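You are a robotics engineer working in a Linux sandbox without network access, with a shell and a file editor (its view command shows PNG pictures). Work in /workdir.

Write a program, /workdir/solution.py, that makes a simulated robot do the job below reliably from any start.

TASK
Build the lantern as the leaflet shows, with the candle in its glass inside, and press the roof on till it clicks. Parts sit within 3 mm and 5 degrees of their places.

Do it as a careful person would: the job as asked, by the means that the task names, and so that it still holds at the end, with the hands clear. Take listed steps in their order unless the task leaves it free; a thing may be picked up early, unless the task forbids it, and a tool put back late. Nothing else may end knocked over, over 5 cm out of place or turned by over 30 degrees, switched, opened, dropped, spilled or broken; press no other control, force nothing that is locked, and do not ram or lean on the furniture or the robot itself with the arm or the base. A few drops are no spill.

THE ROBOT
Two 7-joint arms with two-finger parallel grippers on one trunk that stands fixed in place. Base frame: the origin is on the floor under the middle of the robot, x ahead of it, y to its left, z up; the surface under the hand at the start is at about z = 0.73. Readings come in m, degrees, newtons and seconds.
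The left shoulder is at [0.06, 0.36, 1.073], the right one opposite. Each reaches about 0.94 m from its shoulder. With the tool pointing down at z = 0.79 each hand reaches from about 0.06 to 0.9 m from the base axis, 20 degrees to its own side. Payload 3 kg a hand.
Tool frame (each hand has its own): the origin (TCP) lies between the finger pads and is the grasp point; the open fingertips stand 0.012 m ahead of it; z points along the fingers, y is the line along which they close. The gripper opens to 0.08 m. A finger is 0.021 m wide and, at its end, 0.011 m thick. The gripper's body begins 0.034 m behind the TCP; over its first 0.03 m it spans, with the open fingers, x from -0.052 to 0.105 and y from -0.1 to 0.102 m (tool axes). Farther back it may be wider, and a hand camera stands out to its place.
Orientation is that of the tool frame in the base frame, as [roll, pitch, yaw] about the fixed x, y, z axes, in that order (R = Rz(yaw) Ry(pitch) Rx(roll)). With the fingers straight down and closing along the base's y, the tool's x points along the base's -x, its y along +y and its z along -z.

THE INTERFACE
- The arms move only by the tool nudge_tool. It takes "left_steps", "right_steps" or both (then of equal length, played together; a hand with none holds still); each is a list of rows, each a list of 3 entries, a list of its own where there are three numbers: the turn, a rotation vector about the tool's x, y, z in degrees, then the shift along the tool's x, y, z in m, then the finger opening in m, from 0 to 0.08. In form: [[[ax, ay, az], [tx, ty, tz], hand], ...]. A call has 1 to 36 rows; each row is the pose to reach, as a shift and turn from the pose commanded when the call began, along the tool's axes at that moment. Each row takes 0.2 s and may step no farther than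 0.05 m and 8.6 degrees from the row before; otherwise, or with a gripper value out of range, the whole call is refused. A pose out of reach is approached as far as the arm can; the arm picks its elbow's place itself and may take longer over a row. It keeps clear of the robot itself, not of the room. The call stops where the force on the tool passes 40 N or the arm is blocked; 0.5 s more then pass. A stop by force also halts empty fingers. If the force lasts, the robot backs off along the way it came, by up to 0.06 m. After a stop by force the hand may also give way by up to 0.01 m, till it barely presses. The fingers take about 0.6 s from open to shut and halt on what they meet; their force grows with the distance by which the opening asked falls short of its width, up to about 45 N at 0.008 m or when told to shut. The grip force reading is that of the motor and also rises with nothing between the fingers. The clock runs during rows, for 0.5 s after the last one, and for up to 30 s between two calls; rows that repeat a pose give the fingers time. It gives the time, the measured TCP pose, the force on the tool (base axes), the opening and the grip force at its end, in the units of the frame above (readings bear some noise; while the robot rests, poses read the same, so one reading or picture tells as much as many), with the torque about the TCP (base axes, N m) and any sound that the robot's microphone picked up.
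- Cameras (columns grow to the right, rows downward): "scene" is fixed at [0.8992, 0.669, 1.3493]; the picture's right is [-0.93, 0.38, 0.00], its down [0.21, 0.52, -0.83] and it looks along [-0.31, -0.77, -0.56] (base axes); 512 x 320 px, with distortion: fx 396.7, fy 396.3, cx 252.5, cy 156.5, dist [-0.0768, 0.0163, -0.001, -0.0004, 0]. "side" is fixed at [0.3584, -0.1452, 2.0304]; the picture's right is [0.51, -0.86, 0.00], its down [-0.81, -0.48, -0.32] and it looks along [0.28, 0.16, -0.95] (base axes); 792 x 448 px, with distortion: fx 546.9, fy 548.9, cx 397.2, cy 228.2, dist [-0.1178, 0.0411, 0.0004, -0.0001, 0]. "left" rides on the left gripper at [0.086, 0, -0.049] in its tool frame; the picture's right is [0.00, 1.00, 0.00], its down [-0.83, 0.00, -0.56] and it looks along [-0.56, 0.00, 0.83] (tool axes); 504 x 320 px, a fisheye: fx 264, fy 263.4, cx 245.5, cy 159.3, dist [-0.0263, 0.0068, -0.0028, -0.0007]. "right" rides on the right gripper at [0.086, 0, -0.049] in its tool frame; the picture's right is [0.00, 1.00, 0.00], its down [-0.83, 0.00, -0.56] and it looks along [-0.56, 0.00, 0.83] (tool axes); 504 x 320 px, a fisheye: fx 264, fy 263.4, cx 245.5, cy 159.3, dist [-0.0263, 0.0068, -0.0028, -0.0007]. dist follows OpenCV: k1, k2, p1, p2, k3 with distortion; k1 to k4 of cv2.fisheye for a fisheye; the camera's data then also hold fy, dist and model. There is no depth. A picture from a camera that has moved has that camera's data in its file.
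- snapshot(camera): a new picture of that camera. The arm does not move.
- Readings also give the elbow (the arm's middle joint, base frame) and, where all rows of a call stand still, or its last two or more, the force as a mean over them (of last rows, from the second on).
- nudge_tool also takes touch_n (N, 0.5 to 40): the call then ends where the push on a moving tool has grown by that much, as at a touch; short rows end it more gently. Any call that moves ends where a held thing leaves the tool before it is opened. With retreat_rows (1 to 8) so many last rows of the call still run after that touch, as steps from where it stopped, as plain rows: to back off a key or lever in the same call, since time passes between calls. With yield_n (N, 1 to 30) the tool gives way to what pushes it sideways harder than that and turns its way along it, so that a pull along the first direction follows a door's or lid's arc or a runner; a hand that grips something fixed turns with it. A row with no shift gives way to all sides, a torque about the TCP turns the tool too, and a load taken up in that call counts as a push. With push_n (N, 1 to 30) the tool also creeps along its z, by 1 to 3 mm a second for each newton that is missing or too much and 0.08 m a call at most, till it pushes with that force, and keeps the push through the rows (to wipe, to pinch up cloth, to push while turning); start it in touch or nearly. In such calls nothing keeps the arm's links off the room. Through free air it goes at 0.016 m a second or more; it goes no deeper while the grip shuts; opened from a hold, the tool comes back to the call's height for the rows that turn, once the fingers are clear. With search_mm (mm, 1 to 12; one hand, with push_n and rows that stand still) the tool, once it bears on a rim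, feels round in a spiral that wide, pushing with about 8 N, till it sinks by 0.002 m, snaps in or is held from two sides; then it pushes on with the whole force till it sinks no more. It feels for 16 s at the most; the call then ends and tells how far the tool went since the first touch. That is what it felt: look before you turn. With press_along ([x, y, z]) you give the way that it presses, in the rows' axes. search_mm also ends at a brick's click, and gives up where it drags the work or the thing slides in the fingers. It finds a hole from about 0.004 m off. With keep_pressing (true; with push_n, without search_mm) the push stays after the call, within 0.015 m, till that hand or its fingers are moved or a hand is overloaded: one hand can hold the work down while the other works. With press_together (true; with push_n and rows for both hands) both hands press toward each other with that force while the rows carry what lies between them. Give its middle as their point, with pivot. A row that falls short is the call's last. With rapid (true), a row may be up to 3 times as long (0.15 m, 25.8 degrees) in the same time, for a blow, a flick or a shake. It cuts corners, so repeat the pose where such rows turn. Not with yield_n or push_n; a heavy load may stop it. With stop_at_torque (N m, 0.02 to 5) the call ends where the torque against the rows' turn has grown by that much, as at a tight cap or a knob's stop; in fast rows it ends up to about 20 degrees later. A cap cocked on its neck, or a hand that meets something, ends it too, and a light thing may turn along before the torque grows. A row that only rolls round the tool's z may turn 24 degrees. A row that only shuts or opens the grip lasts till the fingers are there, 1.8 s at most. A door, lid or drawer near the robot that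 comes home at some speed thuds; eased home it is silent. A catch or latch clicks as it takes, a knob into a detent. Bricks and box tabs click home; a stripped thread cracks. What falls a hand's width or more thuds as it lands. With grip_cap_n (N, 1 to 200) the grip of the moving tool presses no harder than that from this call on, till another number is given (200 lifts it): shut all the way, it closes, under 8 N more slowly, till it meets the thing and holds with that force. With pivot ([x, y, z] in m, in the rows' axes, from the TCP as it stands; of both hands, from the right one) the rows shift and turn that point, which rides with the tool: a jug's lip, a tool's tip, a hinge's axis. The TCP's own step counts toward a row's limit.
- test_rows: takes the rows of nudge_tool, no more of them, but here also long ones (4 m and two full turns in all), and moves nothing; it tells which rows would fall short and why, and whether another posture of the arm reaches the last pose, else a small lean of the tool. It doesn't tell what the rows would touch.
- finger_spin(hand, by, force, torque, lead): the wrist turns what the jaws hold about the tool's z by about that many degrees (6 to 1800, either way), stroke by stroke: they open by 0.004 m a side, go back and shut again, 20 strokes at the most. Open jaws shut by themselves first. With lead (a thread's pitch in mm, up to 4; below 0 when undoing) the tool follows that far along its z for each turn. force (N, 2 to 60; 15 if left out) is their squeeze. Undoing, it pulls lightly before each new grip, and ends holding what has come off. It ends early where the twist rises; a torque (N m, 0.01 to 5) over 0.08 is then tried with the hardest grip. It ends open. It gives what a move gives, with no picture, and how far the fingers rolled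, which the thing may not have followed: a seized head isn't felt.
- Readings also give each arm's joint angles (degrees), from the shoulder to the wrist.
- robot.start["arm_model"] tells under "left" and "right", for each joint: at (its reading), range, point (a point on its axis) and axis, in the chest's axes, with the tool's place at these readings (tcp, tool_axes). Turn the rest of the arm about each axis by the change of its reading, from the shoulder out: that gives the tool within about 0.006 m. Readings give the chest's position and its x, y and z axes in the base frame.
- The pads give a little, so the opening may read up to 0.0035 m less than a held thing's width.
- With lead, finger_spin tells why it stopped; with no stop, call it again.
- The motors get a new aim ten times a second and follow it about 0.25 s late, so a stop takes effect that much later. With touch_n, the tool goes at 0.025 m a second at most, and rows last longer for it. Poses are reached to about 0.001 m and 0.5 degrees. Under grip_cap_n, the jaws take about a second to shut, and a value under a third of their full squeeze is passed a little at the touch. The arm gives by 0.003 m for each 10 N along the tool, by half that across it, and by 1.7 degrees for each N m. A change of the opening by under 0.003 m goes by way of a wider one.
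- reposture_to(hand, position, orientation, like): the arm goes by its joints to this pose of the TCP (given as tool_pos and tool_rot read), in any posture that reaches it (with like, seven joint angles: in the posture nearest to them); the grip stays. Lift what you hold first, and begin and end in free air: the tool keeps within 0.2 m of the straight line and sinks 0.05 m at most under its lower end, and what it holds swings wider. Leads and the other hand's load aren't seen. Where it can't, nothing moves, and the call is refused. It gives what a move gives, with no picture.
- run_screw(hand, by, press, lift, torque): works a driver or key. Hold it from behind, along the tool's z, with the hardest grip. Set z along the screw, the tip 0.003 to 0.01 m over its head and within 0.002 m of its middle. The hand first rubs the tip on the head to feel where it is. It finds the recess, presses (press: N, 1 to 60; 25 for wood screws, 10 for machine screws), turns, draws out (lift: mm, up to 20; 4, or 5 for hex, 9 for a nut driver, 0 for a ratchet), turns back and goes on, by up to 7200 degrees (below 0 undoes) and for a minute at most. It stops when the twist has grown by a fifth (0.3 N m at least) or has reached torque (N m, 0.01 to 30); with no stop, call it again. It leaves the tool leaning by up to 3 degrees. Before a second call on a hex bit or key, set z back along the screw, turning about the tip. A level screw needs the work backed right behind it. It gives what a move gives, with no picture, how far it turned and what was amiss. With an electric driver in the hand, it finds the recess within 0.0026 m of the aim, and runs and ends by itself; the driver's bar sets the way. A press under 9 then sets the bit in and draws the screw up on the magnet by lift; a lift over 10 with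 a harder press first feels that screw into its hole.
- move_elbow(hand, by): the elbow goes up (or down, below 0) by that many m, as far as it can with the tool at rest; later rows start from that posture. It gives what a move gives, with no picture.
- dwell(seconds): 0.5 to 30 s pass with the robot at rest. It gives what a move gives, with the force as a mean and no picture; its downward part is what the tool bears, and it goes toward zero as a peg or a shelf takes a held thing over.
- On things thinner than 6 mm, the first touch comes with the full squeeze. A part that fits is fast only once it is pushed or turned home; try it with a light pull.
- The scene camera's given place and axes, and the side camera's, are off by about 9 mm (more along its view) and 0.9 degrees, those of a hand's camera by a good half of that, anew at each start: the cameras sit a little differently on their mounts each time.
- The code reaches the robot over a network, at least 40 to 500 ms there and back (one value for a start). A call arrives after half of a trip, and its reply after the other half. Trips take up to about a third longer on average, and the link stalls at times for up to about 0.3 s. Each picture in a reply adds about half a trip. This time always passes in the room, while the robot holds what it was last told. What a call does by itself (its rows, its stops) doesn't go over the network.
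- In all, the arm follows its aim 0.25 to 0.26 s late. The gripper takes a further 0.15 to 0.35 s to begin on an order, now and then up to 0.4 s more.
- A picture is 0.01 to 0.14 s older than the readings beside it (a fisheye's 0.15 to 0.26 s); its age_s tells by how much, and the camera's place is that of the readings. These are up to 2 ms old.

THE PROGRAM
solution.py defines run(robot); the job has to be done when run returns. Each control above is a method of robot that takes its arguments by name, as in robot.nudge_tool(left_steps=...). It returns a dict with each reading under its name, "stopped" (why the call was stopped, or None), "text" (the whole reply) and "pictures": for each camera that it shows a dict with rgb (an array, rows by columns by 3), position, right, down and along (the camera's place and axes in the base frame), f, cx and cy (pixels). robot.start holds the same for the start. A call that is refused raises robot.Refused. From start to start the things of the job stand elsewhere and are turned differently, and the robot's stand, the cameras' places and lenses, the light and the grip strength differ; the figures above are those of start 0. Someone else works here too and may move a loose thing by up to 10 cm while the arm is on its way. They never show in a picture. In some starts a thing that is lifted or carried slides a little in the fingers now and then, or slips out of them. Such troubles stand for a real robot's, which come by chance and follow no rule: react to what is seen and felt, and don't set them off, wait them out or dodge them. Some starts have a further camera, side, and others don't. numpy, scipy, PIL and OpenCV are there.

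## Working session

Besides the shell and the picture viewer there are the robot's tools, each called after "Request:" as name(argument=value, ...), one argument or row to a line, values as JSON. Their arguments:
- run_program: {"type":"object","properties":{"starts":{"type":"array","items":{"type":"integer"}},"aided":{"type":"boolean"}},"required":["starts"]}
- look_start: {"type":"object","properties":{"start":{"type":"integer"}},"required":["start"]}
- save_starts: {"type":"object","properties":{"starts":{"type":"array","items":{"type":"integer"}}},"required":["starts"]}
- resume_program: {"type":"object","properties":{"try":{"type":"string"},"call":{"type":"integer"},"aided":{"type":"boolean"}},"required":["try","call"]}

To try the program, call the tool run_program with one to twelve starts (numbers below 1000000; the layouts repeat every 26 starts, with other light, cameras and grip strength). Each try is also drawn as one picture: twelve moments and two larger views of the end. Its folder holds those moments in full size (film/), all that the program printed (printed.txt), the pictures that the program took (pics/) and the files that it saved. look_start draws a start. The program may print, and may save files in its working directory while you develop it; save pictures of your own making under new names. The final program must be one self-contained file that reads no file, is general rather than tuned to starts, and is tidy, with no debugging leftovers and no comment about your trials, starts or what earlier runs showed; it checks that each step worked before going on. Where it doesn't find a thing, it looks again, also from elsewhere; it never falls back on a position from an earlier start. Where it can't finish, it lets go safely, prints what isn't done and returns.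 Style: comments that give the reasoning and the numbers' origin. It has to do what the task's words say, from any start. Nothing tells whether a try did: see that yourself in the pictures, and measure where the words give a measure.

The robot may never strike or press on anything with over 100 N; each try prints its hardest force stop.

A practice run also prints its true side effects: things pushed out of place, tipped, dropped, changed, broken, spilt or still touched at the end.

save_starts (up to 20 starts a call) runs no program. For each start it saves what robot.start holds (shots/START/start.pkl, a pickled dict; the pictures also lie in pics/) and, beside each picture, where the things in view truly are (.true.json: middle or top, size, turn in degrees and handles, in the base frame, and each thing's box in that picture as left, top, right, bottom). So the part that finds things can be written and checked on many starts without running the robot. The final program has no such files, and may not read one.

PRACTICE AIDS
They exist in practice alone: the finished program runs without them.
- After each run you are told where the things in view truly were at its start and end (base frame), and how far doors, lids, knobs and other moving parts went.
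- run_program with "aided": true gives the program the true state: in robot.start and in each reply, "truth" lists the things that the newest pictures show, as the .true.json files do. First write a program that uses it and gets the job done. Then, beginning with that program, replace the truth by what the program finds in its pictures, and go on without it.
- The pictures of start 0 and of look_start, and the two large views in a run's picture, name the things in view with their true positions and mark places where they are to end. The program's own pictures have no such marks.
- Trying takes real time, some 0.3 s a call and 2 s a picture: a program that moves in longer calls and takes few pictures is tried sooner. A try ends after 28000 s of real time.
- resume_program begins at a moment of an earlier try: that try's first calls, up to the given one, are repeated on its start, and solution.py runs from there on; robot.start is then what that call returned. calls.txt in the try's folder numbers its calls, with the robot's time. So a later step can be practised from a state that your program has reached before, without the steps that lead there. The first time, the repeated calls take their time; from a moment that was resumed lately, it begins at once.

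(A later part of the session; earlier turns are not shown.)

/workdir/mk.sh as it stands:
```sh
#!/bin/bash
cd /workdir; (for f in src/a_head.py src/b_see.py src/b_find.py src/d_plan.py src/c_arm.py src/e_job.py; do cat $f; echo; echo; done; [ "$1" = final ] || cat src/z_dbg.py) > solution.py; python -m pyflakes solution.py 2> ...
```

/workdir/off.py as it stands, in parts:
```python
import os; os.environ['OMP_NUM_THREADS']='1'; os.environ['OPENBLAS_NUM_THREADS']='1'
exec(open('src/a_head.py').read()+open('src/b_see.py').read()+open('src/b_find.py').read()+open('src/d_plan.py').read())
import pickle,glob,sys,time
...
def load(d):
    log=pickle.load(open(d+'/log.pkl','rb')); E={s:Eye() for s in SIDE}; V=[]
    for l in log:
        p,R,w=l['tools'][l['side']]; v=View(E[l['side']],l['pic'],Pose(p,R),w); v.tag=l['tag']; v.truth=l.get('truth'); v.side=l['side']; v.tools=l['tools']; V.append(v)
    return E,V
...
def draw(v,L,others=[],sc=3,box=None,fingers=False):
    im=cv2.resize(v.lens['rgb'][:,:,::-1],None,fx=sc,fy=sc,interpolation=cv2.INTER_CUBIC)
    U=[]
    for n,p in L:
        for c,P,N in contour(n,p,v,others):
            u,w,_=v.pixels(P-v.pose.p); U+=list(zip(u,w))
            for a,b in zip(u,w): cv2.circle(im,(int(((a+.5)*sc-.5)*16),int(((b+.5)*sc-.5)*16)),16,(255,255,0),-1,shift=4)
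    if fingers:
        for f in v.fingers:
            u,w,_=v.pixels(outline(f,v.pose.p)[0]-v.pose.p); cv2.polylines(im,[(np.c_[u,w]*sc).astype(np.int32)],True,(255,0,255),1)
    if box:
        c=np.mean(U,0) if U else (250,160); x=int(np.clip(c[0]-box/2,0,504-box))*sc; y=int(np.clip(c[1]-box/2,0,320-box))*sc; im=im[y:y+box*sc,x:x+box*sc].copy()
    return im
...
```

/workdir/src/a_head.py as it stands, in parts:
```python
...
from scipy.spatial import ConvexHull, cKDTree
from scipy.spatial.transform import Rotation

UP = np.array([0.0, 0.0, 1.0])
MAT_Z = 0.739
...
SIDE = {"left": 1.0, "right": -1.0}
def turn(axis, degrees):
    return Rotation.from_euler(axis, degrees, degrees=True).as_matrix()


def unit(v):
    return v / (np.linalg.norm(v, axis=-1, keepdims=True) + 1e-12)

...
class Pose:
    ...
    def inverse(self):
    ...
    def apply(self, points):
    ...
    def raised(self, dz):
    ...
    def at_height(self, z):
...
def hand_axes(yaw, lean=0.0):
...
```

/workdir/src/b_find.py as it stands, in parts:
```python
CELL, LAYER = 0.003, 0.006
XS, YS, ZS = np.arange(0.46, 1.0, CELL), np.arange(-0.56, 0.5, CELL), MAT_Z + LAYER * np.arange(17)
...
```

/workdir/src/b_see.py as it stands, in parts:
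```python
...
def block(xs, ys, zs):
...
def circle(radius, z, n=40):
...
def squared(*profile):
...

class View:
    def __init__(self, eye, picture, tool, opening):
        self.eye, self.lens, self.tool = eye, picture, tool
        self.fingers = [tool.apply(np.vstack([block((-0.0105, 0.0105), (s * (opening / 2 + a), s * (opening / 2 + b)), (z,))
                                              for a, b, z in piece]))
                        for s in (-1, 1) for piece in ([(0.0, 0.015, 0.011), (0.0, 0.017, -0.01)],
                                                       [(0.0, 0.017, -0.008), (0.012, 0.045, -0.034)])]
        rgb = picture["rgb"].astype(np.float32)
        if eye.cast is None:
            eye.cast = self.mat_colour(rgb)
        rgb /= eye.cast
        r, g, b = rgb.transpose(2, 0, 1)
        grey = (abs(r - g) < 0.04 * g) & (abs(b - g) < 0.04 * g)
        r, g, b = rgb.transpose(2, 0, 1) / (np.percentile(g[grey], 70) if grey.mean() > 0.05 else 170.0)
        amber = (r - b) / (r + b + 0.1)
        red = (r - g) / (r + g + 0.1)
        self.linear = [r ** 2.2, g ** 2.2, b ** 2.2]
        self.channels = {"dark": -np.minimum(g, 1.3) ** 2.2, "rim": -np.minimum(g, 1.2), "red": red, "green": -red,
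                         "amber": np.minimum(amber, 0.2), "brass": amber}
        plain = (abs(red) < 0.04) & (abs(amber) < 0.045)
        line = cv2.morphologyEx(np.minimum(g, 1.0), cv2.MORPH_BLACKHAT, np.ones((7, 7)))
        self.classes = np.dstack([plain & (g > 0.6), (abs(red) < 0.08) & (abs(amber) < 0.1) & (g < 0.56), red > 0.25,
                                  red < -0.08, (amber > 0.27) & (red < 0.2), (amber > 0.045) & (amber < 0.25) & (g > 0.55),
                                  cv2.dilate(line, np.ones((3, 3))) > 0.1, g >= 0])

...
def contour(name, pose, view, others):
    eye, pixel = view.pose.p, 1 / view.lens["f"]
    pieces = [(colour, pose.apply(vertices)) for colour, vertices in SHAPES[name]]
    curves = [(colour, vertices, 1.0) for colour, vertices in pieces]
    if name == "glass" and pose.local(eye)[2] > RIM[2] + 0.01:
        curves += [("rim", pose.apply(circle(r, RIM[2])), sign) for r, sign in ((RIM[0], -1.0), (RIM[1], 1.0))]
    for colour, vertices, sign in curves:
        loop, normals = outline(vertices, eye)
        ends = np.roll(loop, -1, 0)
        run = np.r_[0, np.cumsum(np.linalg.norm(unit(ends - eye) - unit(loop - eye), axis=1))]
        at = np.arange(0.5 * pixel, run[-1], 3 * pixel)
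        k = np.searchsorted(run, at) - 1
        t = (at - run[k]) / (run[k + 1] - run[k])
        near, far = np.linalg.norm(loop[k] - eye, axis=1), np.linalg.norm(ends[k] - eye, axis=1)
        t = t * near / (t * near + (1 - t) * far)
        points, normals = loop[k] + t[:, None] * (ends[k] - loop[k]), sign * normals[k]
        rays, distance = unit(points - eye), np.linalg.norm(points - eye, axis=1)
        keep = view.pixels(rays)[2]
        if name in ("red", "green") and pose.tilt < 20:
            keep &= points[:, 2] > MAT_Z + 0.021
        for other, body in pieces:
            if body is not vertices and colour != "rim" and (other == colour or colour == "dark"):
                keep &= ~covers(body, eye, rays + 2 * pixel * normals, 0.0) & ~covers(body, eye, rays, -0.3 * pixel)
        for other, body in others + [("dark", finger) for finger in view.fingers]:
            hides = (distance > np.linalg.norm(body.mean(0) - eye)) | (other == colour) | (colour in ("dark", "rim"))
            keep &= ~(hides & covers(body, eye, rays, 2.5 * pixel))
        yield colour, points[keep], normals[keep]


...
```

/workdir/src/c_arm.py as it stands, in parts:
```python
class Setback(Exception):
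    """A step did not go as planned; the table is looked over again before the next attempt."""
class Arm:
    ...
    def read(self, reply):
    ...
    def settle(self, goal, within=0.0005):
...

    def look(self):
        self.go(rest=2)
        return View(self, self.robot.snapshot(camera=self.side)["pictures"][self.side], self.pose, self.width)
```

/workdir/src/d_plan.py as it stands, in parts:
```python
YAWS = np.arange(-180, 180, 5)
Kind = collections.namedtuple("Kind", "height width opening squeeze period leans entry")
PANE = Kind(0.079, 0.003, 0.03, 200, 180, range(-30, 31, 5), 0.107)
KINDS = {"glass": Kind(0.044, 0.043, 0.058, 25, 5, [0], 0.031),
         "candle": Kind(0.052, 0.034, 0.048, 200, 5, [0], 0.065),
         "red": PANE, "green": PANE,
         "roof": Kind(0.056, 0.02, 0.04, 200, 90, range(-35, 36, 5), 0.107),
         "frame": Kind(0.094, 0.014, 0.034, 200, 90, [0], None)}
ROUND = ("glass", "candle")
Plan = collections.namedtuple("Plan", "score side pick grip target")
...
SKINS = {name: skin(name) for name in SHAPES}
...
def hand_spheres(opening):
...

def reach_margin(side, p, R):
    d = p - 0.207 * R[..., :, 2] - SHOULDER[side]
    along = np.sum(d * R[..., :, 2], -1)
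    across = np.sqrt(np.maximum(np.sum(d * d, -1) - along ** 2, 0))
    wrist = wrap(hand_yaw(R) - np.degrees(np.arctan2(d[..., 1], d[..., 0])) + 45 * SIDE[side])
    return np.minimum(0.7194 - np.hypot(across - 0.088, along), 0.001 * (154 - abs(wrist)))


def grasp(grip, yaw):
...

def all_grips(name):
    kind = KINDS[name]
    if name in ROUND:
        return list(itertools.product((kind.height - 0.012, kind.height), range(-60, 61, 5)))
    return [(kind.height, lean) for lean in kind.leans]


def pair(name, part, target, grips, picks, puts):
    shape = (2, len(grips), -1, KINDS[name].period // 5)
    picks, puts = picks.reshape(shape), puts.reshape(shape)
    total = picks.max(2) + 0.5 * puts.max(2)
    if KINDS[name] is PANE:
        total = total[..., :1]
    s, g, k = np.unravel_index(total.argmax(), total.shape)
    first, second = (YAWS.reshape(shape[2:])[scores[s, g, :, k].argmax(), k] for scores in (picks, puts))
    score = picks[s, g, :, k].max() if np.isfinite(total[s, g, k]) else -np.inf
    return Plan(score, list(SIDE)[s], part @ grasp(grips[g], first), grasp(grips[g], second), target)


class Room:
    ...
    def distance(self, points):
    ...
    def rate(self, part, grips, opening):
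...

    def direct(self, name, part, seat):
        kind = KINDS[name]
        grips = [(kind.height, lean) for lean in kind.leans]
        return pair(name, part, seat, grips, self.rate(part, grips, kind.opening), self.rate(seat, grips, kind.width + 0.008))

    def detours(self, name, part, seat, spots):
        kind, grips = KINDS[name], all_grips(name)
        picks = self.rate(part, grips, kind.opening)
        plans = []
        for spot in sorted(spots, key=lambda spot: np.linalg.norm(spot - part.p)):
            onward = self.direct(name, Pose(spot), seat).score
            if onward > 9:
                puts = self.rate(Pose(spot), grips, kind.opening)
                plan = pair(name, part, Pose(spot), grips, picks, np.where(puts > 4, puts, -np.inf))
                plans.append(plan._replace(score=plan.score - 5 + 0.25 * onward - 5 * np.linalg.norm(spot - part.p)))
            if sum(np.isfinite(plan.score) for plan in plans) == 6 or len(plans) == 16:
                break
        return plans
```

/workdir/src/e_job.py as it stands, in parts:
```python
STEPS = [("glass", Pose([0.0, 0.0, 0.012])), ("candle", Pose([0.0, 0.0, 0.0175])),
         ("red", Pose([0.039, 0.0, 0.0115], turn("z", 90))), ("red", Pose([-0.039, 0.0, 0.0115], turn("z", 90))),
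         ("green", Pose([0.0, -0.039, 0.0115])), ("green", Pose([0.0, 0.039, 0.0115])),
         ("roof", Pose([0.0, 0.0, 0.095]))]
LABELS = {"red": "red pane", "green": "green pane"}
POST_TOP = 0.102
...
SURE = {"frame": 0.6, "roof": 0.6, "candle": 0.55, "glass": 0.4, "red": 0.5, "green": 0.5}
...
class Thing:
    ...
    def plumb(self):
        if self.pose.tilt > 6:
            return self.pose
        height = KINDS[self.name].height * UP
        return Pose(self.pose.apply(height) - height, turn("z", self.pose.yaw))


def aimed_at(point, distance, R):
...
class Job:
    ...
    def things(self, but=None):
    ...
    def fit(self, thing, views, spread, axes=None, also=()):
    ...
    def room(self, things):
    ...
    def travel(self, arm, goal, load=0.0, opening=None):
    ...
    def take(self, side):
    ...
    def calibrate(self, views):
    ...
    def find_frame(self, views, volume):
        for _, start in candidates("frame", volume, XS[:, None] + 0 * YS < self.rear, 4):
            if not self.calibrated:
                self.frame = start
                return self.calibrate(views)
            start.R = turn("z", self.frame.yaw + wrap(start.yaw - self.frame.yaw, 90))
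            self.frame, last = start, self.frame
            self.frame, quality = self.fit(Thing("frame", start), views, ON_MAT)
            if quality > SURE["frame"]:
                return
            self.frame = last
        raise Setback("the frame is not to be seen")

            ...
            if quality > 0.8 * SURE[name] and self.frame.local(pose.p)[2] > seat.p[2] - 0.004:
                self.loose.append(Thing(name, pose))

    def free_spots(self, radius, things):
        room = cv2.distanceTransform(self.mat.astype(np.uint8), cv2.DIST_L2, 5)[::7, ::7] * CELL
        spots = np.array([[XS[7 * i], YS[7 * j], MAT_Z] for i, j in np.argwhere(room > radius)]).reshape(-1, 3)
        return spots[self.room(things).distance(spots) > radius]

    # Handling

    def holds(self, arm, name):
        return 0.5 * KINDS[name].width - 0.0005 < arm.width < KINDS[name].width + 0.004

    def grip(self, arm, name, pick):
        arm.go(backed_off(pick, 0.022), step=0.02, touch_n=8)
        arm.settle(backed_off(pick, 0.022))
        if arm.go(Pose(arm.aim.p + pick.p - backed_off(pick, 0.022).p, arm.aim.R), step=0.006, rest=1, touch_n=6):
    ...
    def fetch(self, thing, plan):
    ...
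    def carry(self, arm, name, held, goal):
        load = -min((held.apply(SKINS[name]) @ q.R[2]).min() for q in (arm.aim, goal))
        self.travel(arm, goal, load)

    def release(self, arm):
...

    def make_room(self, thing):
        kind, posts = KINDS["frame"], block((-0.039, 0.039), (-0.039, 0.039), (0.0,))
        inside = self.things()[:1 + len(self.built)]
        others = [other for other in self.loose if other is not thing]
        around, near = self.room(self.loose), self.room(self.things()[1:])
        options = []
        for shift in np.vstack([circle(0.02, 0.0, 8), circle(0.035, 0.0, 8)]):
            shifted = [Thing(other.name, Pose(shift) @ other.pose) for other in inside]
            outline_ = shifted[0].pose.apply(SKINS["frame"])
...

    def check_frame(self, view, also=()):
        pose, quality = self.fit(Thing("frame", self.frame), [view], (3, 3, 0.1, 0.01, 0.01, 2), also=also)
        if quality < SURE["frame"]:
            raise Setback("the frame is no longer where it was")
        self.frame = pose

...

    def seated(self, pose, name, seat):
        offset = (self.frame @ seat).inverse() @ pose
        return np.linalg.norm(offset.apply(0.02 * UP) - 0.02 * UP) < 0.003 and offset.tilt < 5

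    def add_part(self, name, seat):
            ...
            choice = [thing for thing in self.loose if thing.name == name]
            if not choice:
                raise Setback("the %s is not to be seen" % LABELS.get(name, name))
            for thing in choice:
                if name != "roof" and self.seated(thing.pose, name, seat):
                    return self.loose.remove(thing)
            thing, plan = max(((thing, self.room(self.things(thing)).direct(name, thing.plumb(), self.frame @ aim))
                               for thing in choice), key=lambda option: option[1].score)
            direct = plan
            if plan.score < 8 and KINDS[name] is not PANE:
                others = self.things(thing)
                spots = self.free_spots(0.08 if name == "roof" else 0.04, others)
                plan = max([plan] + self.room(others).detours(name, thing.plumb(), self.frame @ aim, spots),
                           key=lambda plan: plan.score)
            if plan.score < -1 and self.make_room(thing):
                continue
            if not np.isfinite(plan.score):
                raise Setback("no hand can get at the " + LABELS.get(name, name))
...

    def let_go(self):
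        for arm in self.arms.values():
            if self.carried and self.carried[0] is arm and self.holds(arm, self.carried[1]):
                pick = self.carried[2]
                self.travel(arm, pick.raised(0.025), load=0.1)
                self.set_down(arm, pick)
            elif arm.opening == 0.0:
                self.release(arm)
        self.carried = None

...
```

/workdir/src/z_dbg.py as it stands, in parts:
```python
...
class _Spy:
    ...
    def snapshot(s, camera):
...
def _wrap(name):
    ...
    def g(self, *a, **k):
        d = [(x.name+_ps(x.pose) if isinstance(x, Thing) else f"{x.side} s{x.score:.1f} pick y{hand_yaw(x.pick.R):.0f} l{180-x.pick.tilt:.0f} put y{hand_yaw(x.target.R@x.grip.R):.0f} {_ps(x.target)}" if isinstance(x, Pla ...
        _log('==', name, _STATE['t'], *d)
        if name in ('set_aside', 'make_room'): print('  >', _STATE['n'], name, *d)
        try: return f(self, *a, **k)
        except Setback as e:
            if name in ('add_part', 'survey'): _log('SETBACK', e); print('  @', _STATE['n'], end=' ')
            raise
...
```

View /workdir/v/a.png

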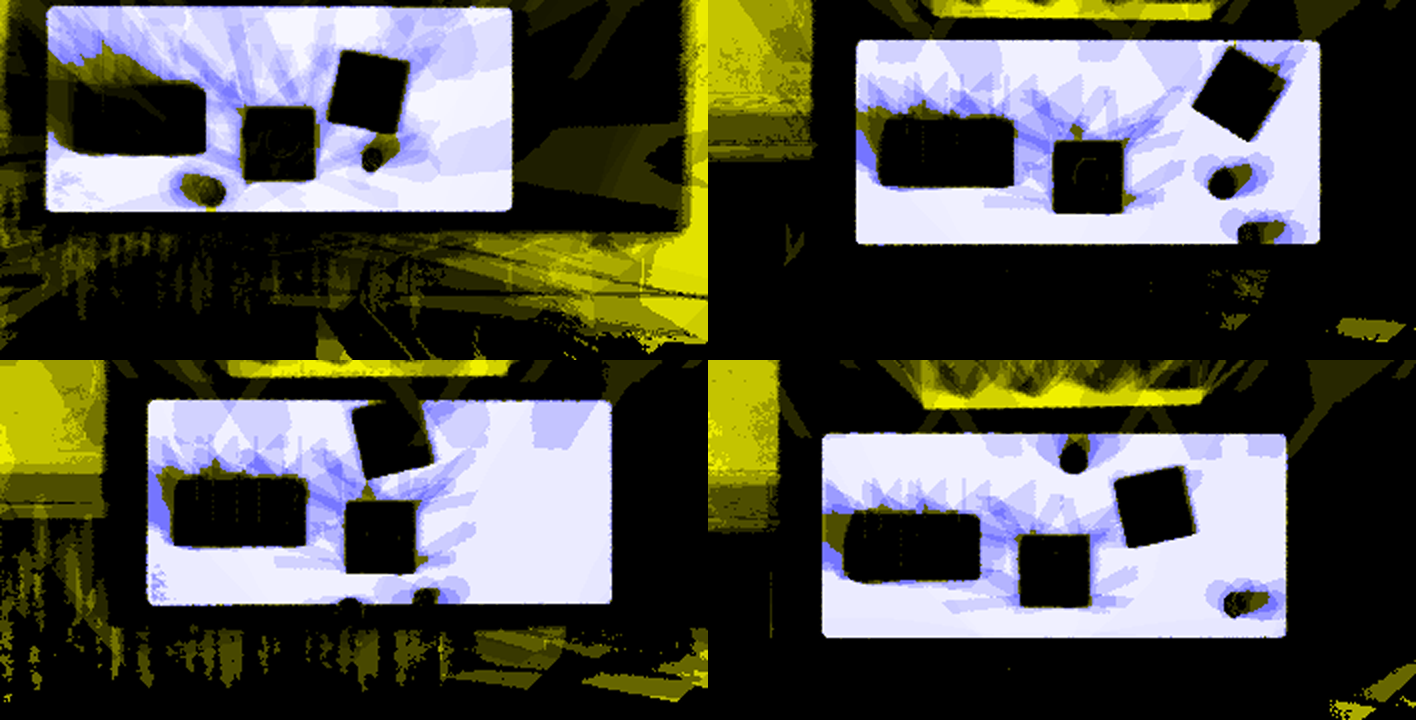

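```bash
cd /workdir && cp -r src old/src_014 && python - <<'EOF'
import re
p='src/d_plan.py'; s=open(p).read()
s=s.replace('''Kind = collections.namedtuple("Kind", "height width opening squeeze period leans entry")
PANE = Kind(0.079, 0.003, 0.03, 200, 180, range(-30, 31, 5), 0.107)
KINDS = {"glass": Kind(0.044, 0.043, 0.058, 25, 5, [0], 0.031),
         "candle": Kind(0.052, 0.034, 0.048, 200, 5, [0], 0.065),
         "red": PANE, "green": PANE,
         "roof": Kind(0.056, 0.02, 0.04, 200, 90, range(-35, 36, 5), 0.107),
         "frame": Kind(0.094, 0.014, 0.034, 200, 90, [0], None)}''','''Kind = collections.namedtuple("Kind", "heights leans width opening squeeze period radius entry")
PANE = Kind([0.079, 0.071], range(-30, 31, 5), 0.003, 0.03, 200, 180, 0.036, 0.107)
KINDS = {"glass": Kind([0.044], [0], 0.043, 0.058, 25, 5, 0.022, 0.031),
         "candle": Kind([0.052], [0], 0.034, 0.048, 200, 5, 0.018, 0.065),
         "red": PANE, "green": PANE,
         "roof": Kind([0.056], range(-35, 36, 5), 0.02, 0.04, 200, 90, 0.066, 0.107),
         "frame": Kind([0.094], [0], 0.014, 0.034, 200, 90, 0.055, None)}''')
s=s.replace('''def all_grips(name):
    kind = KINDS[name]
    if name in ROUND:
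        return list(itertools.product((kind.height - 0.012, kind.height), range(-60, 61, 5)))
    return [(kind.height, lean) for lean in kind.leans]
''','''def grips_on(name, in_the_open=False):
    kind = KINDS[name]
    if in_the_open and name in ROUND:
        return list(itertools.product((kind.heights[0] - 0.012, kind.heights[0]), range(-60, 61, 5)))
    return list(itertools.product(kind.heights, kind.leans))
''')
s=s.replace('''    total = picks.max(2) + 0.5 * puts.max(2)
''','''    total = picks.max(2) + 0.5 * puts.max(2) - 300 * np.array(grips)[:, :1]
''')
i=s.index('    def direct(')
s=s[:i]+'''    def direct(self, name, part, seat):
        kind, grips = KINDS[name], grips_on(name)
        return pair(name, part, seat, grips, self.rate(part, grips, kind.opening), self.rate(seat, grips, kind.width + 0.008))

    def detour(self, name, part, spots, worth):
        kind, grips = KINDS[name], grips_on(name, in_the_open=True)
        picks = self.rate(part, grips, kind.opening)
        best, tried = Plan(-np.inf, *[None] * 4), 0
        for spot in sorted(spots, key=lambda spot: np.linalg.norm(spot - part.p)):
            cost = 6 + 5 * np.linalg.norm(spot - part.p)
            if picks.max() + 3 - cost <= best.score or tried == 40:
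                break
            if not any(np.isfinite(scores).any() and reach_margin(side, spot + 0.15 * UP, hand_axes(0)) > -0.1
                       for side, scores in zip(SIDE, picks)):
                continue
            onward = worth(Pose(spot))
            if min(picks.max(), onward) + 1.5 + 0.1 * onward - cost > best.score + 0.5:
                puts, tried = self.rate(Pose(spot), grips, kind.opening), tried + 1
                plan = pair(name, part, Pose(spot), grips, picks, np.where(puts > 0, puts, -np.inf))
                score = min(plan.score, onward, puts.max()) + 0.1 * (puts.max() + onward) - cost
                best = max(best, plan._replace(score=score), key=lambda plan: plan.score)
        return best
'''
open(p,'w').write(s)
EOF
cat > t9.py <<'EOF'
exec(open('off.py').read()+open('src/c_arm.py').read()+open('src/e_job.py').read())
import json
class Mock(Job):
    def __init__(s,start,rng):
        T={}
        for f in glob.glob(f'shots/{start}/pics/*.true.json'):
            j=json.load(open(f)); j=j if isinstance(j,list) else j.get('things',j)
            for t in j: T[t['name'].split()[-1]]=t
        F=Pose([*T['frame']['centre'][:2],MAT_Z]); s.frame=F; s.home=F; s.built=[]; s.blocked=[]; s.out=[]; s.rear=F.p[0]+.21
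        s.loose=[Thing(n,Pose([*T[n]['centre'][:2],MAT_Z],turn('z',T[n]['yaw']*(n=='roof')))) for n in('glass','candle','roof')]
        s.loose+=[Thing('red' if k>1 else 'green',Pose(F.p+[.035,.137+.05*k,0])) for k in range(4)]
        X,Y=XS[:,None]-F.p[0],YS-F.p[1]
        s.mat=(abs(X-.055)<.155)&(abs(Y)<.35)&~((abs(X-.035)<.052)&(abs(Y-.215)<.105))
        if rng:
            th=s.loose[rng.integers(3)]; others=s.things(th)
            while 1:
                a=rng.uniform(0,7); q=Pose(th.pose.p+rng.uniform(.04,.1)*np.array([np.cos(a),np.sin(a),0]),th.pose.R); pts=q.apply(SKINS[th.name]); l=pts-F.p
                if s.room(others).distance(pts).min()>.012 and abs(q.p[0]-F.p[0]-.055)<.14 and abs(q.p[1]-F.p[1])<.33 and not((abs(l[:,0]-.035)<.06)&(abs(l[:,1]-.215)<.113)).any() and np.linalg.norm(q.p-F.p)>.07: break
            th.pose=q; s.out.append(f"[{th.name}{(q.p[:2]-F.p[:2]).round(2)}]")
    def d(s,th,P):
        sp=hand_spheres(KINDS[th.name].opening); c=(s.room(s.things(th)).distance(P.pick.apply(sp[:,:3]))-sp[:,3]).min()
        return f"{th.name[:2]}:{P.side[0]}{P.score:.0f}/l{180-P.pick.tilt:.0f}c{min(c*1e3,99):.0f}"
    def set_aside(s,th,P): s.out.append(s.d(th,P)+'>'+str((P.target.p[:2]-s.frame.p[:2]).round(2))); th.pose=P.target
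    def insert(s,th,P,seat):
        if P.score<6: s.out.append(s.d(th,P))
        s.loose.remove(th); s.depth+=[round(P.grip.p[2]*1e3)] if KINDS[th.name] is PANE else []
    def slide_frame(s,side,pick,shift): s.out.append('slide'+str((shift[:2]*1e3).round())); s.frame=Pose(shift)@s.frame
    def confirm(s,*a): pass
    def go(s):
        s.depth=[]
        for st in STEPS:
            try: s.add_part(*st)
            except Setback as e: s.out.append('FAIL '+str(e)); break
            s.built.append(st)
for k in eval(sys.argv[1]):
    t0=time.time(); m=Mock(k%26,np.random.default_rng(k) if k>25 else None); m.go()
    if len(m.out)>(k>25) or len(sys.argv)>2: print(k,k%26,' '.join(m.out),m.depth if k<26 else '',round(time.time()-t0),flush=True)
EOF
python - <<'EOF'
p='/workdir/src/e_job.py'; s=open(p).read()
s=s.replace("KINDS[self.name].height * UP","KINDS[self.name].heights[0] * UP")
i=s.index('    def free_spots'); j=s.index('    # Handling')
s=s[:i]+'''    def free_spots(self, thing):
        radius = KINDS[thing.name].radius
        margin = cv2.distanceTransform(self.mat.astype(np.uint8), cv2.DIST_L2, 5)[::5, ::5] * CELL
        spots = np.array([[XS[5 * i], YS[5 * j], MAT_Z] for i, j in np.argwhere(margin > radius + 0.008)]).reshape(-1, 3)
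        return spots[self.room(self.things(thing)).distance(spots) > radius + 0.014]

'''+s[j:]
i=s.index('    def make_room'); j=s.index('    def check_frame')
s=s[:i]+'''    def access(self, thing, others):
        return self.room(others).rate(thing.plumb(), grips_on(thing.name, in_the_open=True), KINDS[thing.name].opening).max()

    def clear_neighbour(self, thing, needed):
        for other in self.loose:
            rest = [t for t in self.things(thing) if t is not other]
            if other is not thing and KINDS[other.name] is not PANE and self.access(thing, rest) > needed:
                spots = [spot for spot in self.free_spots(other) if np.linalg.norm(spot - thing.pose.p) > 0.12]
                plan = self.room(self.things(other)).detour(
                    other.name, other.plumb(), spots,
                    lambda spot: min(self.access(Thing(other.name, spot), self.things(other)), 12))
                if plan.score > -8:
                    self.set_aside(other, plan)
                    return True
        return False

    def shift_frame(self, thing, needed):
        kind, posts = KINDS["frame"], block((-0.039, 0.039), (-0.039, 0.039), (0.0,))
        inside = self.things()[:1 + len(self.built)]
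        others = [other for other in self.loose if other is not thing]
        around, near = self.room(self.loose), self.room(self.things()[1:])
        options = []
        for shift in np.vstack([circle(radius, 0.0, 12) for radius in (0.015, 0.03, 0.042)]):
            shifted = [Thing(other.name, Pose(shift) @ other.pose) for other in inside]
            i, j = np.rint((shifted[0].pose.apply(squared((kind.radius, 0.0)))[:, :2] - [XS[0], YS[0]]) / CELL).astype(int).T
            if (np.linalg.norm(shifted[0].pose.p - self.home.p) > 0.045 or not self.mat[i, j].all()
                    or around.distance(shifted[0].pose.apply(SKINS["frame"])).min() < 0.012):
                continue
            gain = self.access(thing, shifted + others)
            for post in posts if gain > needed else ():
                start = self.frame @ Pose(post)
                scores = np.minimum(*(near.rate(q, grips_on("frame"), kind.opening) for q in (start, Pose(shift) @ start)))[:, 0, ::18]
                s, k = np.unravel_index(scores.argmax(), scores.shape)
                options.append((gain - 100 * np.linalg.norm(shift) + 0.2 * scores[s, k], list(SIDE)[s],
                                start @ grasp(grips_on("frame")[0], YAWS[18 * k]), shift))
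        score, *best = max(options, key=lambda option: option[0], default=[-np.inf])
        if np.isfinite(score):
            self.slide_frame(*best)
        return np.isfinite(score)

    def slide_frame(self, side, pick, shift):
        arm = self.take(side)
        self.travel(arm, pick.raised(0.045), opening=KINDS["frame"].opening)
        self.grip(arm, "frame", pick)
        arm.go(Pose(shift) @ arm.aim, step=0.003, rest=1)
        self.release(arm)
        self.frame = Pose(shift) @ self.frame
        self.check_frame(arm.look())

'''+s[j:]
i=s.index('            direct = plan\n'); j=s.index('    def let_go')
s=s[:i]+'''            direct, room = plan, self.room(self.things(thing))
            if plan.score < 8 and KINDS[name] is not PANE:
                detour = room.detour(name, thing.plumb(), self.free_spots(thing),
                                     lambda spot: room.direct(name, spot, self.frame @ aim).score)
                plan = max(direct, detour, key=lambda plan: plan.score)
            needed = max(self.access(thing, self.things(thing)), 0) + 3
            if plan.score < -1 and needed < 7 and (self.clear_neighbour(thing, needed) or self.shift_frame(thing, needed)):
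                continue
            if not np.isfinite(plan.score):
                raise Setback("no hand can get at the " + LABELS.get(name, name))
            if plan is direct:
                self.insert(thing, plan, aim)
                return self.confirm(plan, name, seat)
            self.set_aside(thing, plan)
        raise Setback("the %s could not be brought within reach" % LABELS.get(name, name))

    def confirm(self, plan, name, seat):
        arm = self.arms[plan.side]
        arm.go(arm.aim.at_height(max(arm.aim.p[2], MAT_Z + 0.16)))
        view, thing = arm.look(), Thing(name, self.frame @ seat)
        if name != "roof":
            self.check_frame(view, [thing])
        spread = (0.5, 1.5, 3, 1, 0.5, 1) if KINDS[name] is PANE else (1.5, 1.5, 2, 3, 3, 2)
        pose, quality = self.fit(Thing(name, self.frame @ seat), [view], spread)
        if quality < 0.7 * SURE[name] or not self.seated(pose, name, seat):
            raise Setback("the %s does not seem to sit in its place" % LABELS.get(name, name))

'''+s[j:]
open(p,'w').write(s)
EOF
(python t9.py "range(0,26,2)" v > v/o1.txt 2>&1 & python t9.py "range(1,26,2)" v > v/o2.txt 2>&1; wait); sort -n v/o1.txt v/o2.txt
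```

```text
0 0  [79, 79, 79, 79] 7
1 1 slide[-30.   0.] ca:l6/l20c13>[ 0.09 -0.11] [79, 79, 79, 79] 33
2 2 gl:r7/l15c13>[ 0.13 -0.06] [79, 79, 79, 79] 16
3 3  [79, 79, 79, 79] 6
4 4  [79, 79, 79, 79] 8
5 5  [79, 79, 79, 79] 6
6 6 gl:r6/l20c12>[ 0.13 -0.05] [79, 79, 79, 79] 21
7 7  [79, 79, 79, 79] 6
8 8 ca:r7/l30c19>[ 0.11 -0.09] [79, 79, 79, 79] 13
9 9 gl:r6/l30c22>[ 0.13 -0.05] [79, 79, 79, 79] 11
10 10  [79, 79, 79, 79] 6
11 11 ca:r10/l10c15>[ 0.13 -0.07] [79, 79, 79, 79] 9
12 12  [79, 79, 79, 79] 6
13 13  [79, 79, 79, 79] 7
14 14  [79, 79, 79, 79] 6
15 15  [79, 79, 79, 79] 7
16 16 gl:l1/l5c7>[0.13 0.11] [79, 79, 79, 79] 8
17 17  [79, 79, 79, 79] 6
18 18 gl:l10/l15c15>[-0.06  0.17] ca:r11/l0c13>[-0.06 -0.13] [79, 79, 79, 79] 13
19 19  [79, 79, 79, 79] 5
20 20  [79, 79, 79, 79] 6
21 21 gl:r10/l10c12>[ 0.05 -0.17] [79, 79, 79, 79] 25
22 22  [79, 79, 79, 79] 6
23 23 gl:r7/l30c16>[-0.01 -0.1 ] [79, 79, 79, 79] 13
24 24 gl:r6/l25c14>[ 0.1  -0.04] [79, 79, 79, 79] 15
25 25  [79, 79, 79, 79] 6
```

```bash
cd /workdir && sed -i 's/- 300 \* np.array(grips)/- 600 * np.array(grips)/' src/d_plan.py && python t9.py "0,18" v; (timeout 520 python t9.py "range(26,130,2)" > v/o1.txt 2>&1 & timeout 520 python t9.py "range(27,130,2)" > v/o2.txt 2>&1; wait); sort -n v/o1.txt v/o2.txt
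```

```text
0 0  [79, 71, 79, 79] 6
18 18 gl:l10/l15c15>[-0.06  0.17] ca:r11/l0c13>[-0.06 -0.13] [79, 79, 79, 79] 14
27 1 [glass[-0.06 -0.19]] slide[-30.   0.] ca:l4/l20c10>[ 0.08 -0.12]  48
28 2 [candle[ 0.05 -0.14]] gl:r7/l15c13>[ 0.13 -0.07]  14
32 6 [roof[ 0.03 -0.2 ]] gl:r6/l20c12>[ 0.11 -0.07]  19
34 8 [glass[ 0.06 -0.33]] ca:r7/l30c19>[ 0.11 -0.09]  16
35 9 [glass[0.14 0.06]] gl:r6/l15c13>[ 0.1  -0.02]  22
37 11 [glass[-0.07 -0.26]] ca:r10/l10c15>[ 0.13 -0.07]  11
42 16 [glass[0.11 0.04]] slide[-26. -15.] gl:l9/l5c17>[0.11 0.  ]  46
44 18 [roof[ 0.12 -0.11]] gl:l10/l15c15>[-0.06  0.17] ca:r11/l0c13>[-0.06 -0.13] FAIL no hand can get at the roof  13
49 23 [glass[ 0.13 -0.01]] gl:r7/l10c14>[ 0.1  -0.04]  15
50 24 [roof[ 0.14 -0.24]] gl:r6/l25c14>[ 0.1  -0.04]  16
53 1 [roof[ 0.11 -0.3 ]] slide[-30.   0.] ca:l4/l20c10>[ 0.08 -0.12]  36
54 2 [glass[ 0.09 -0.02]] gl:r6/l5c9>[ 0.1  -0.03]  9
58 6 [candle[ 0.   -0.27]] gl:r6/l20c12>[ 0.13 -0.05]  16
60 8 [glass[ 0.04 -0.31]] ca:r7/l30c19>[ 0.11 -0.09]  13
61 9 [candle[-0.03 -0.24]] gl:r6/l30c22>[ 0.13 -0.05]  14
63 11 [candle[ 0.18 -0.02]] ca:r7/l35c21>[ 0.13 -0.06]  9
68 16 [candle[ 0.14 -0.14]] gl:l1/l5c7>[0.13 0.11]  10
70 18 [candle[-0.07 -0.14]] gl:l10/l15c15>[-0.06  0.17]  8
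75 23 [candle[-0.01 -0.2 ]] gl:r7/l25c19>[-0.01 -0.1 ]  14
76 24 [candle[ 0.19 -0.05]] gl:r5/l25c12>[ 0.1  -0.04] ca:r8/l25c18>[ 0.14 -0.08]  25
79 1 [glass[ 0.01 -0.18]] slide[-30.   0.] ca:l4/l20c10>[ 0.08 -0.12]  62
80 2 [roof[ 0.15 -0.2 ]] gl:r7/l15c13>[ 0.13 -0.06]  14
84 6 [candle[ 0.03 -0.26]] gl:r6/l20c12>[ 0.13 -0.05]  17
86 8 [roof[ 0.11 -0.15]] ca:r7/l30c19>[ 0.1  -0.04]  15
87 9 [candle[-0.05 -0.22]] gl:r6/l30c22>[ 0.13 -0.05]  13
89 11 [roof[ 0.14 -0.29]] ca:r10/l10c15>[ 0.13 -0.07]  11
94 16 [glass[0.16 0.03]] gl:r5/l25c14>[ 0.11 -0.06]  23
96 18 [roof[ 0.11 -0.2 ]] gl:l10/l15c15>[-0.06  0.17] ca:r11/l0c13>[-0.06 -0.13]  21
101 23 [glass[0.1  0.02]] gl:r-1/l5c3>[ 0.1  -0.03]  10
102 24 [candle[ 0.09 -0.02]] gl:r3/l25c11>[ 0.13 -0.08] ca:r8/l10c11>[ 0.11 -0.02]  34
106 2 [candle[ 0.01 -0.12]] gl:r7/l15c13>[ 0.13 -0.06]  11
110 6 [candle[-0.01 -0.27]] gl:r6/l20c12>[ 0.13 -0.05]  16
```

```bash
cd /workdir && python - <<'EOF'
p='/workdir/src/d_plan.py'; s=open(p).read()
s=s.replace('range(-35, 36, 5)','range(-55, 56, 5)')
s=s.replace('''def reach_margin(''','''def hands_apart(a, b):
    spheres = hand_spheres(0.08)
    return (cdist(a.apply(spheres[:, :3]), b.apply(spheres[:, :3])) - spheres[:, 3] - spheres[:, 3:]).min()


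def reach_margin(''')
open(p,'w').write(s)
p='/workdir/src/a_head.py'; s=open(p).read()
s=s.replace("from scipy.spatial.transform","from scipy.spatial.distance import cdist\nfrom scipy.spatial.transform")
open(p,'w').write(s)

p='/workdir/src/b_see.py'; s=open(p).read()
i=s.index("class View:"); j=s.index("        rgb = picture")
s=s[:i]+'''def hand_outline(tool, opening):
    pieces = [np.vstack([block((-0.0105, 0.0105), (s * (opening / 2 + a), s * (opening / 2 + b)), (z,)) for a, b, z in piece])
              for s in (-1, 1) for piece in ([(0.0, 0.015, 0.011), (0.0, 0.017, -0.01)],
                                             [(0.0, 0.017, -0.008), (0.012, 0.045, -0.034)])]
    return [tool.apply(piece) for piece in pieces + [block((-0.032, 0.032), (-0.102, 0.102), (-0.034, -0.1))]]


class View:
    def __init__(self, eye, picture, tool, hands):
        self.eye, self.lens, self.tool, self.hands = eye, picture, tool, hands
'''+s[j:]
s=s.replace('[("dark", finger) for finger in view.fingers]','[("dark", piece) for piece in view.hands]')
open(p,'w').write(s)

p='/workdir/src/c_arm.py'; s=open(p).read()
i=s.index("    def look(self):")
s=s[:i]+'''    def look(self, beside=None):
        self.go(rest=2)
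        hands = hand_outline(self.pose, self.width)[:-1] + (hand_outline(beside.pose, beside.width) if beside else [])
        return View(self, self.robot.snapshot(camera=self.side)["pictures"][self.side], self.pose, hands)
'''
open(p,'w').write(s)

p='/workdir/off.py'; s=open(p).read()
s=s.replace("v=View(E[l['side']],l['pic'],Pose(p,R),w);","o=l['tools'][{'left':'right','right':'left'}[l['side']]]; v=View(E[l['side']],l['pic'],Pose(p,R),hand_outline(Pose(p,R),w)[:-1]+(hand_outline(Pose(*o[:2]),o[2]) if abs(o[0][1])<.2 else []));").replace("v.fingers","v.hands")
open(p,'w').write(s)

p='/workdir/src/e_job.py'; s=open(p).read()
s=s.replace('''        self.check_frame(arm.look())''','''        self.check_frame([arm.look()])''')
s=s.replace('''                self.frame = start
                return self.calibrate(views)''','''                self.frame = self.home = start
                return self.calibrate(views)''')
i=s.index('    def check_frame'); j=s.index('    def seated')
s=s[:i]+'''    def check_frame(self, views, also=()):
        pose, quality = self.fit(Thing("frame", self.frame), views, (3, 3, 0.1, 0.01, 0.01, 2), also=also)
        if quality < SURE["frame"]:
            raise Setback("the frame is no longer where it was")
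        self.frame = pose

    def look_both(self, arm):
        free, = (other for other in self.arms.values() if other is not arm)
        for distance, yaw, lean in itertools.product((0.3, 0.34, 0.38, 0.42, 0.5), (45, 55, 35), (15, 25)):
            pose = aimed_at(self.frame.p + 0.11 * UP, distance, hand_axes(-yaw * SIDE[free.side], lean))
            if min(hands_apart(pose, arm.aim.at_height(MAT_Z + z)) for z in (0.08, 0.14, 0.2, 0.24)) > 0.045:
                break
        if np.linalg.norm(pose.p - free.aim.p) > 0.01:
            self.travel(free, pose, opening=0.08)
        return [arm.look(), free.look(beside=arm)]

    def line_up(self, arm, name, held, seat, grip):
        views = self.look_both(arm)
        if not self.holds(arm, name):
            raise Setback("the %s has left the fingers" % LABELS.get(name, name))
        across = unit(np.cross(arm.pose.R[:, 1], UP))
        axes = Pose(arm.pose.p, np.column_stack([across, np.cross(UP, across), UP]))
        pose = arm.pose @ held
        for spread in (3, 0.5, 8, 0.4, 6, 3 if name == "roof" else 0.3), (1.5, 0.5, 2, 0.4, 2, 2 if name == "roof" else 0.3):
            pose, quality = self.fit(Thing(name, pose), views, spread, axes)
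        if quality < 0.7 * SURE[name]:
            raise Setback("the %s is not seen in the fingers" % LABELS.get(name, name))
        self.check_frame(views, [Thing(name, pose)])
        held, target = arm.pose.inverse() @ pose, self.frame @ seat
        if name in ROUND:
            goal = target @ grip
            return held, Pose(goal.p + (target.p - (goal @ held).p) * [1, 1, 0], goal.R)
        return held, target @ held.inverse()

    def insert(self, thing, plan, seat):
        name, kind = thing.name, KINDS[thing.name]
        arm, held = self.fetch(thing, plan)
        hover = POST_TOP + 0.03 - seat.p[2]
        self.carry(arm, name, held, (self.frame @ seat @ plan.grip).raised(hover))
        for offset in (0.0, 0.0, 0.0015, -0.0015):
            held, goal = self.line_up(arm, name, held, seat, plan.grip)
            goal = Pose(offset * (self.frame @ seat).R[:, 0]) @ goal
            entry = kind.entry - seat.p[2]
            if not arm.go(goal.raised(entry), step=0.015, rest=1, touch_n=5):
                arm.settle(goal.raised(entry))
                arm.go(arm.aim.raised(-entry - (0.0 if name == "glass" else 0.004)), step=0.004, rest=1, touch_n=5)
            short = arm.pose.p[2] - goal.p[2]
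            if name == "roof" and not arm.heard and short < 0.004:
                arm.go(arm.aim.raised(-0.012), step=0.002, touch_n=25)
            if arm.heard if name == "roof" else short < 0.012:
                return self.release(arm)
            arm.go(arm.aim.at_height(goal.p[2] + hover), step=0.015)
        raise Setback("the %s does not go in" % LABELS.get(name, name))

'''+s[j:]
i=s.index('        view, thing = arm.look(), Thing(name, self.frame @ seat)'); j=s.index('        if quality < 0.7 * SURE[name] or not self.seated')
s=s[:i]+'''        views = self.look_both(arm)
        self.check_frame(views, [Thing(name, self.frame @ seat)])
        pose, quality = self.fit(Thing(name, self.frame @ seat), views, (1.5, 1.5, 3, 2, 2, 2))
'''+s[j:]
s=s.replace("self.travel(arm, goal, load)","self.travel(arm, goal, load + 0.012)")
open(p,'w').write(s)
EOF
./mk.sh
```

```text
981 solution.py
```

Request:
run_program(
  starts=[33,19,18,1],
  aided=true,
)

```text
start 33: the program crashed; ended at 0 s after 0 calls; force stops 0; side effects: none; picture: runs/015_start33/film.png
truly, at the start (base frame, m): amber votive glass middle [0.651, -0.226, 0.759], turned 146.0 degrees; striped votive candle middle [0.778, -0.196, 0.77], turned 135.0 degrees; lantern pane middle [0.715, 0.317, 0.783], turned 0.0 degrees; lantern pane middle [0.715, 0.217, 0.783], turned 0.0 degrees; lantern pane middle [0.715, 0.267, 0.783], turned 0.0 degrees; lantern pane middle [0.715, 0.167, 0.783], turned 0.0 degrees; lantern roof middle [0.837, 0.002, 0.77], turned -9.0 degrees; lantern frame middle [0.68, 0.03, 0.79], turned -90.0 degrees; lantern board middle [0.735, 0.03, 0.743], turned -90.0 degrees
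truly, at the end (base frame, m): amber votive glass middle [0.651, -0.226, 0.759], turned 146.0 degrees; striped votive candle middle [0.778, -0.196, 0.77], turned 135.0 degrees; lantern pane middle [0.715, 0.317, 0.783], turned 0.0 degrees; lantern pane middle [0.715, 0.217, 0.783], turned 0.0 degrees; lantern pane middle [0.715, 0.267, 0.783], turned 0.0 degrees; lantern pane middle [0.715, 0.167, 0.783], turned 0.0 degrees; lantern roof middle [0.837, 0.002, 0.77], turned -9.0 degrees; lantern frame middle [0.68, 0.03, 0.79], turned -90.0 degrees; lantern board middle [0.735, 0.03, 0.743], turned -90.0 degrees
Traceback (most recent call last):
  File "solution.py", line 970, in <module>
    for _n in ('survey', 'add_part', 'insert', 'set_aside', 'make_room', 'line_up', 'release', 'let_go', 'grip'): _wrap(_n)
                                                                                                                  ~~~~~^^^^
  File "solution.py", line 960, in _wrap
    f = getattr(Job, name)
AttributeError: type object 'Job' has no attribute 'make_room'

start 19: the program crashed; ended at 0 s after 0 calls; force stops 0; side effects: none; picture: runs/015_start19/film.png
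truly, at the start (base frame, m): amber votive glass middle [0.617, -0.025, 0.756], turned -78.0 degrees; striped votive candle middle [0.638, -0.135, 0.77], turned -144.0 degrees; lantern pane middle [0.765, 0.217, 0.783], turned 0.0 degrees; lantern pane middle [0.765, 0.117, 0.783], turned 0.0 degrees; lantern pane middle [0.765, 0.167, 0.783], turned 0.0 degrees; lantern pane middle [0.765, 0.067, 0.783], turned 0.0 degrees; lantern roof middle [0.879, -0.087, 0.77], turned -77.0 degrees; lantern frame middle [0.73, -0.07, 0.79], turned -90.0 degrees
truly, at the end (base frame, m): amber votive glass middle [0.617, -0.025, 0.756], turned -78.0 degrees; striped votive candle middle [0.638, -0.135, 0.77], turned -144.0 degrees; lantern pane middle [0.765, 0.217, 0.783], turned 0.0 degrees; lantern pane middle [0.765, 0.117, 0.783], turned 0.0 degrees; lantern pane middle [0.765, 0.167, 0.783], turned 0.0 degrees; lantern pane middle [0.765, 0.067, 0.783], turned 0.0 degrees; lantern roof middle [0.879, -0.087, 0.77], turned -77.0 degrees; lantern frame middle [0.73, -0.07, 0.79], turned -90.0 degrees
Traceback (most recent call last):
  File "solution.py", line 970, in <module>
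    for _n in ('survey', 'add_part', 'insert', 'set_aside', 'make_room', 'line_up', 'release', 'let_go', 'grip'): _wrap(_n)
                                                                                                                  ~~~~~^^^^
  File "solution.py", line 960, in _wrap
    f = getattr(Job, name)
AttributeError: type object 'Job' has no attribute 'make_room'

start 18: the program crashed; ended at 0 s after 0 calls; force stops 0; side effects: none; picture: runs/015_start18/film.png
truly, at the start (base frame, m): amber votive glass middle [0.709, 0.182, 0.759], turned 110.0 degrees; striped votive candle middle [0.76, -0.058, 0.77], turned -116.0 degrees; lantern pane middle [0.815, 0.367, 0.783], turned 0.0 degrees; lantern pane middle [0.815, 0.267, 0.783], turned 0.0 degrees; lantern pane middle [0.815, 0.317, 0.783], turned 0.0 degrees; lantern pane middle [0.815, 0.217, 0.783], turned 0.0 degrees; lantern roof middle [0.857, -0.051, 0.77], turned 79.0 degrees; lantern frame middle [0.78, 0.08, 0.79], turned -90.0 degrees
truly, at the end (base frame, m): amber votive glass middle [0.709, 0.182, 0.759], turned 110.0 degrees; striped votive candle middle [0.76, -0.058, 0.77], turned -116.0 degrees; lantern pane middle [0.815, 0.367, 0.783], turned 0.0 degrees; lantern pane middle [0.815, 0.267, 0.783], turned 0.0 degrees; lantern pane middle [0.815, 0.317, 0.783], turned 0.0 degrees; lantern pane middle [0.815, 0.217, 0.783], turned 0.0 degrees; lantern roof middle [0.857, -0.051, 0.77], turned 79.0 degrees; lantern frame middle [0.78, 0.08, 0.79], turned -90.0 degrees
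Traceback (most recent call last):
  File "solution.py", line 970, in <module>
    for _n in ('survey', 'add_part', 'insert', 'set_aside', 'make_room', 'line_up', 'release', 'let_go', 'grip'): _wrap(_n)
                                                                                                                  ~~~~~^^^^
  File "solution.py", line 960, in _wrap
    f = getattr(Job, name)
AttributeError: type object 'Job' has no attribute 'make_room'

start 1: the program crashed; ended at 0 s after 0 calls; force stops 0; side effects: none; picture: runs/015_start1/film.png
truly, at the start (base frame, m): amber votive glass middle [0.7, -0.199, 0.759], turned 40.0 degrees; striped votive candle middle [0.832, 0.007, 0.77], turned -44.0 degrees; lantern pane middle [0.765, 0.317, 0.783], turned 0.0 degrees; lantern pane middle [0.765, 0.217, 0.783], turned 0.0 degrees; lantern pane middle [0.765, 0.267, 0.783], turned 0.0 degrees; lantern pane middle [0.765, 0.167, 0.783], turned 0.0 degrees; lantern roof middle [0.819, -0.21, 0.77], turned 136.0 degrees; lantern frame middle [0.73, 0.03, 0.79], turned -90.0 degrees; lantern board middle [0.785, 0.03, 0.743], turned -90.0 degrees
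truly, at the end (base frame, m): amber votive glass middle [0.7, -0.199, 0.759], turned 40.0 degrees; striped votive candle middle [0.832, 0.007, 0.77], turned -44.0 degrees; lantern pane middle [0.765, 0.317, 0.783], turned 0.0 degrees; lantern pane middle [0.765, 0.217, 0.783], turned 0.0 degrees; lantern pane middle [0.765, 0.267, 0.783], turned 0.0 degrees; lantern pane middle [0.765, 0.167, 0.783], turned 0.0 degrees; lantern roof middle [0.819, -0.21, 0.77], turned 136.0 degrees; lantern frame middle [0.73, 0.03, 0.79], turned -90.0 degrees; lantern board middle [0.785, 0.03, 0.743], turned -90.0 degrees
Traceback (most recent call last):
  File "solution.py", line 970, in <module>
    for _n in ('survey', 'add_part', 'insert', 'set_aside', 'make_room', 'line_up', 'release', 'let_go', 'grip'): _wrap(_n)
                                                                                                                  ~~~~~^^^^
  File "solution.py", line 960, in _wrap
    f = getattr(Job, name)
AttributeError: type object 'Job' has no attribute 'make_room'
```

```bash
cd /workdir && sed -i "s/'make_room', 'line_up'/'slide_frame', 'line_up'/; s/if name in ('set_aside', 'make_room')/if name in ('set_aside', 'slide_frame')/" src/z_dbg.py && sed -i 's|python -c "import ast.*read())"|mkdir -p /tmp/imp; (cd /tmp/imp; python -c "import runpy;runpy.run_path(\\"/workdir/solution.py\\")")|' mk.sh && cat mk.sh && ./mk.sh
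```

```text
#!/bin/bash
cd /workdir; (for f in src/a_head.py src/b_see.py src/b_find.py src/d_plan.py src/c_arm.py src/e_job.py; do cat $f; echo; echo; done; [ "$1" = final ] || cat src/z_dbg.py) > solution.py; python -m pyflakes solution.py 2>/dev/null; mkdir -p /tmp/imp; (cd /tmp/imp; python -c "import runpy;runpy.run_path(\"/workdir/solution.py\")"); wc -l solution.py
981 solution.py
```

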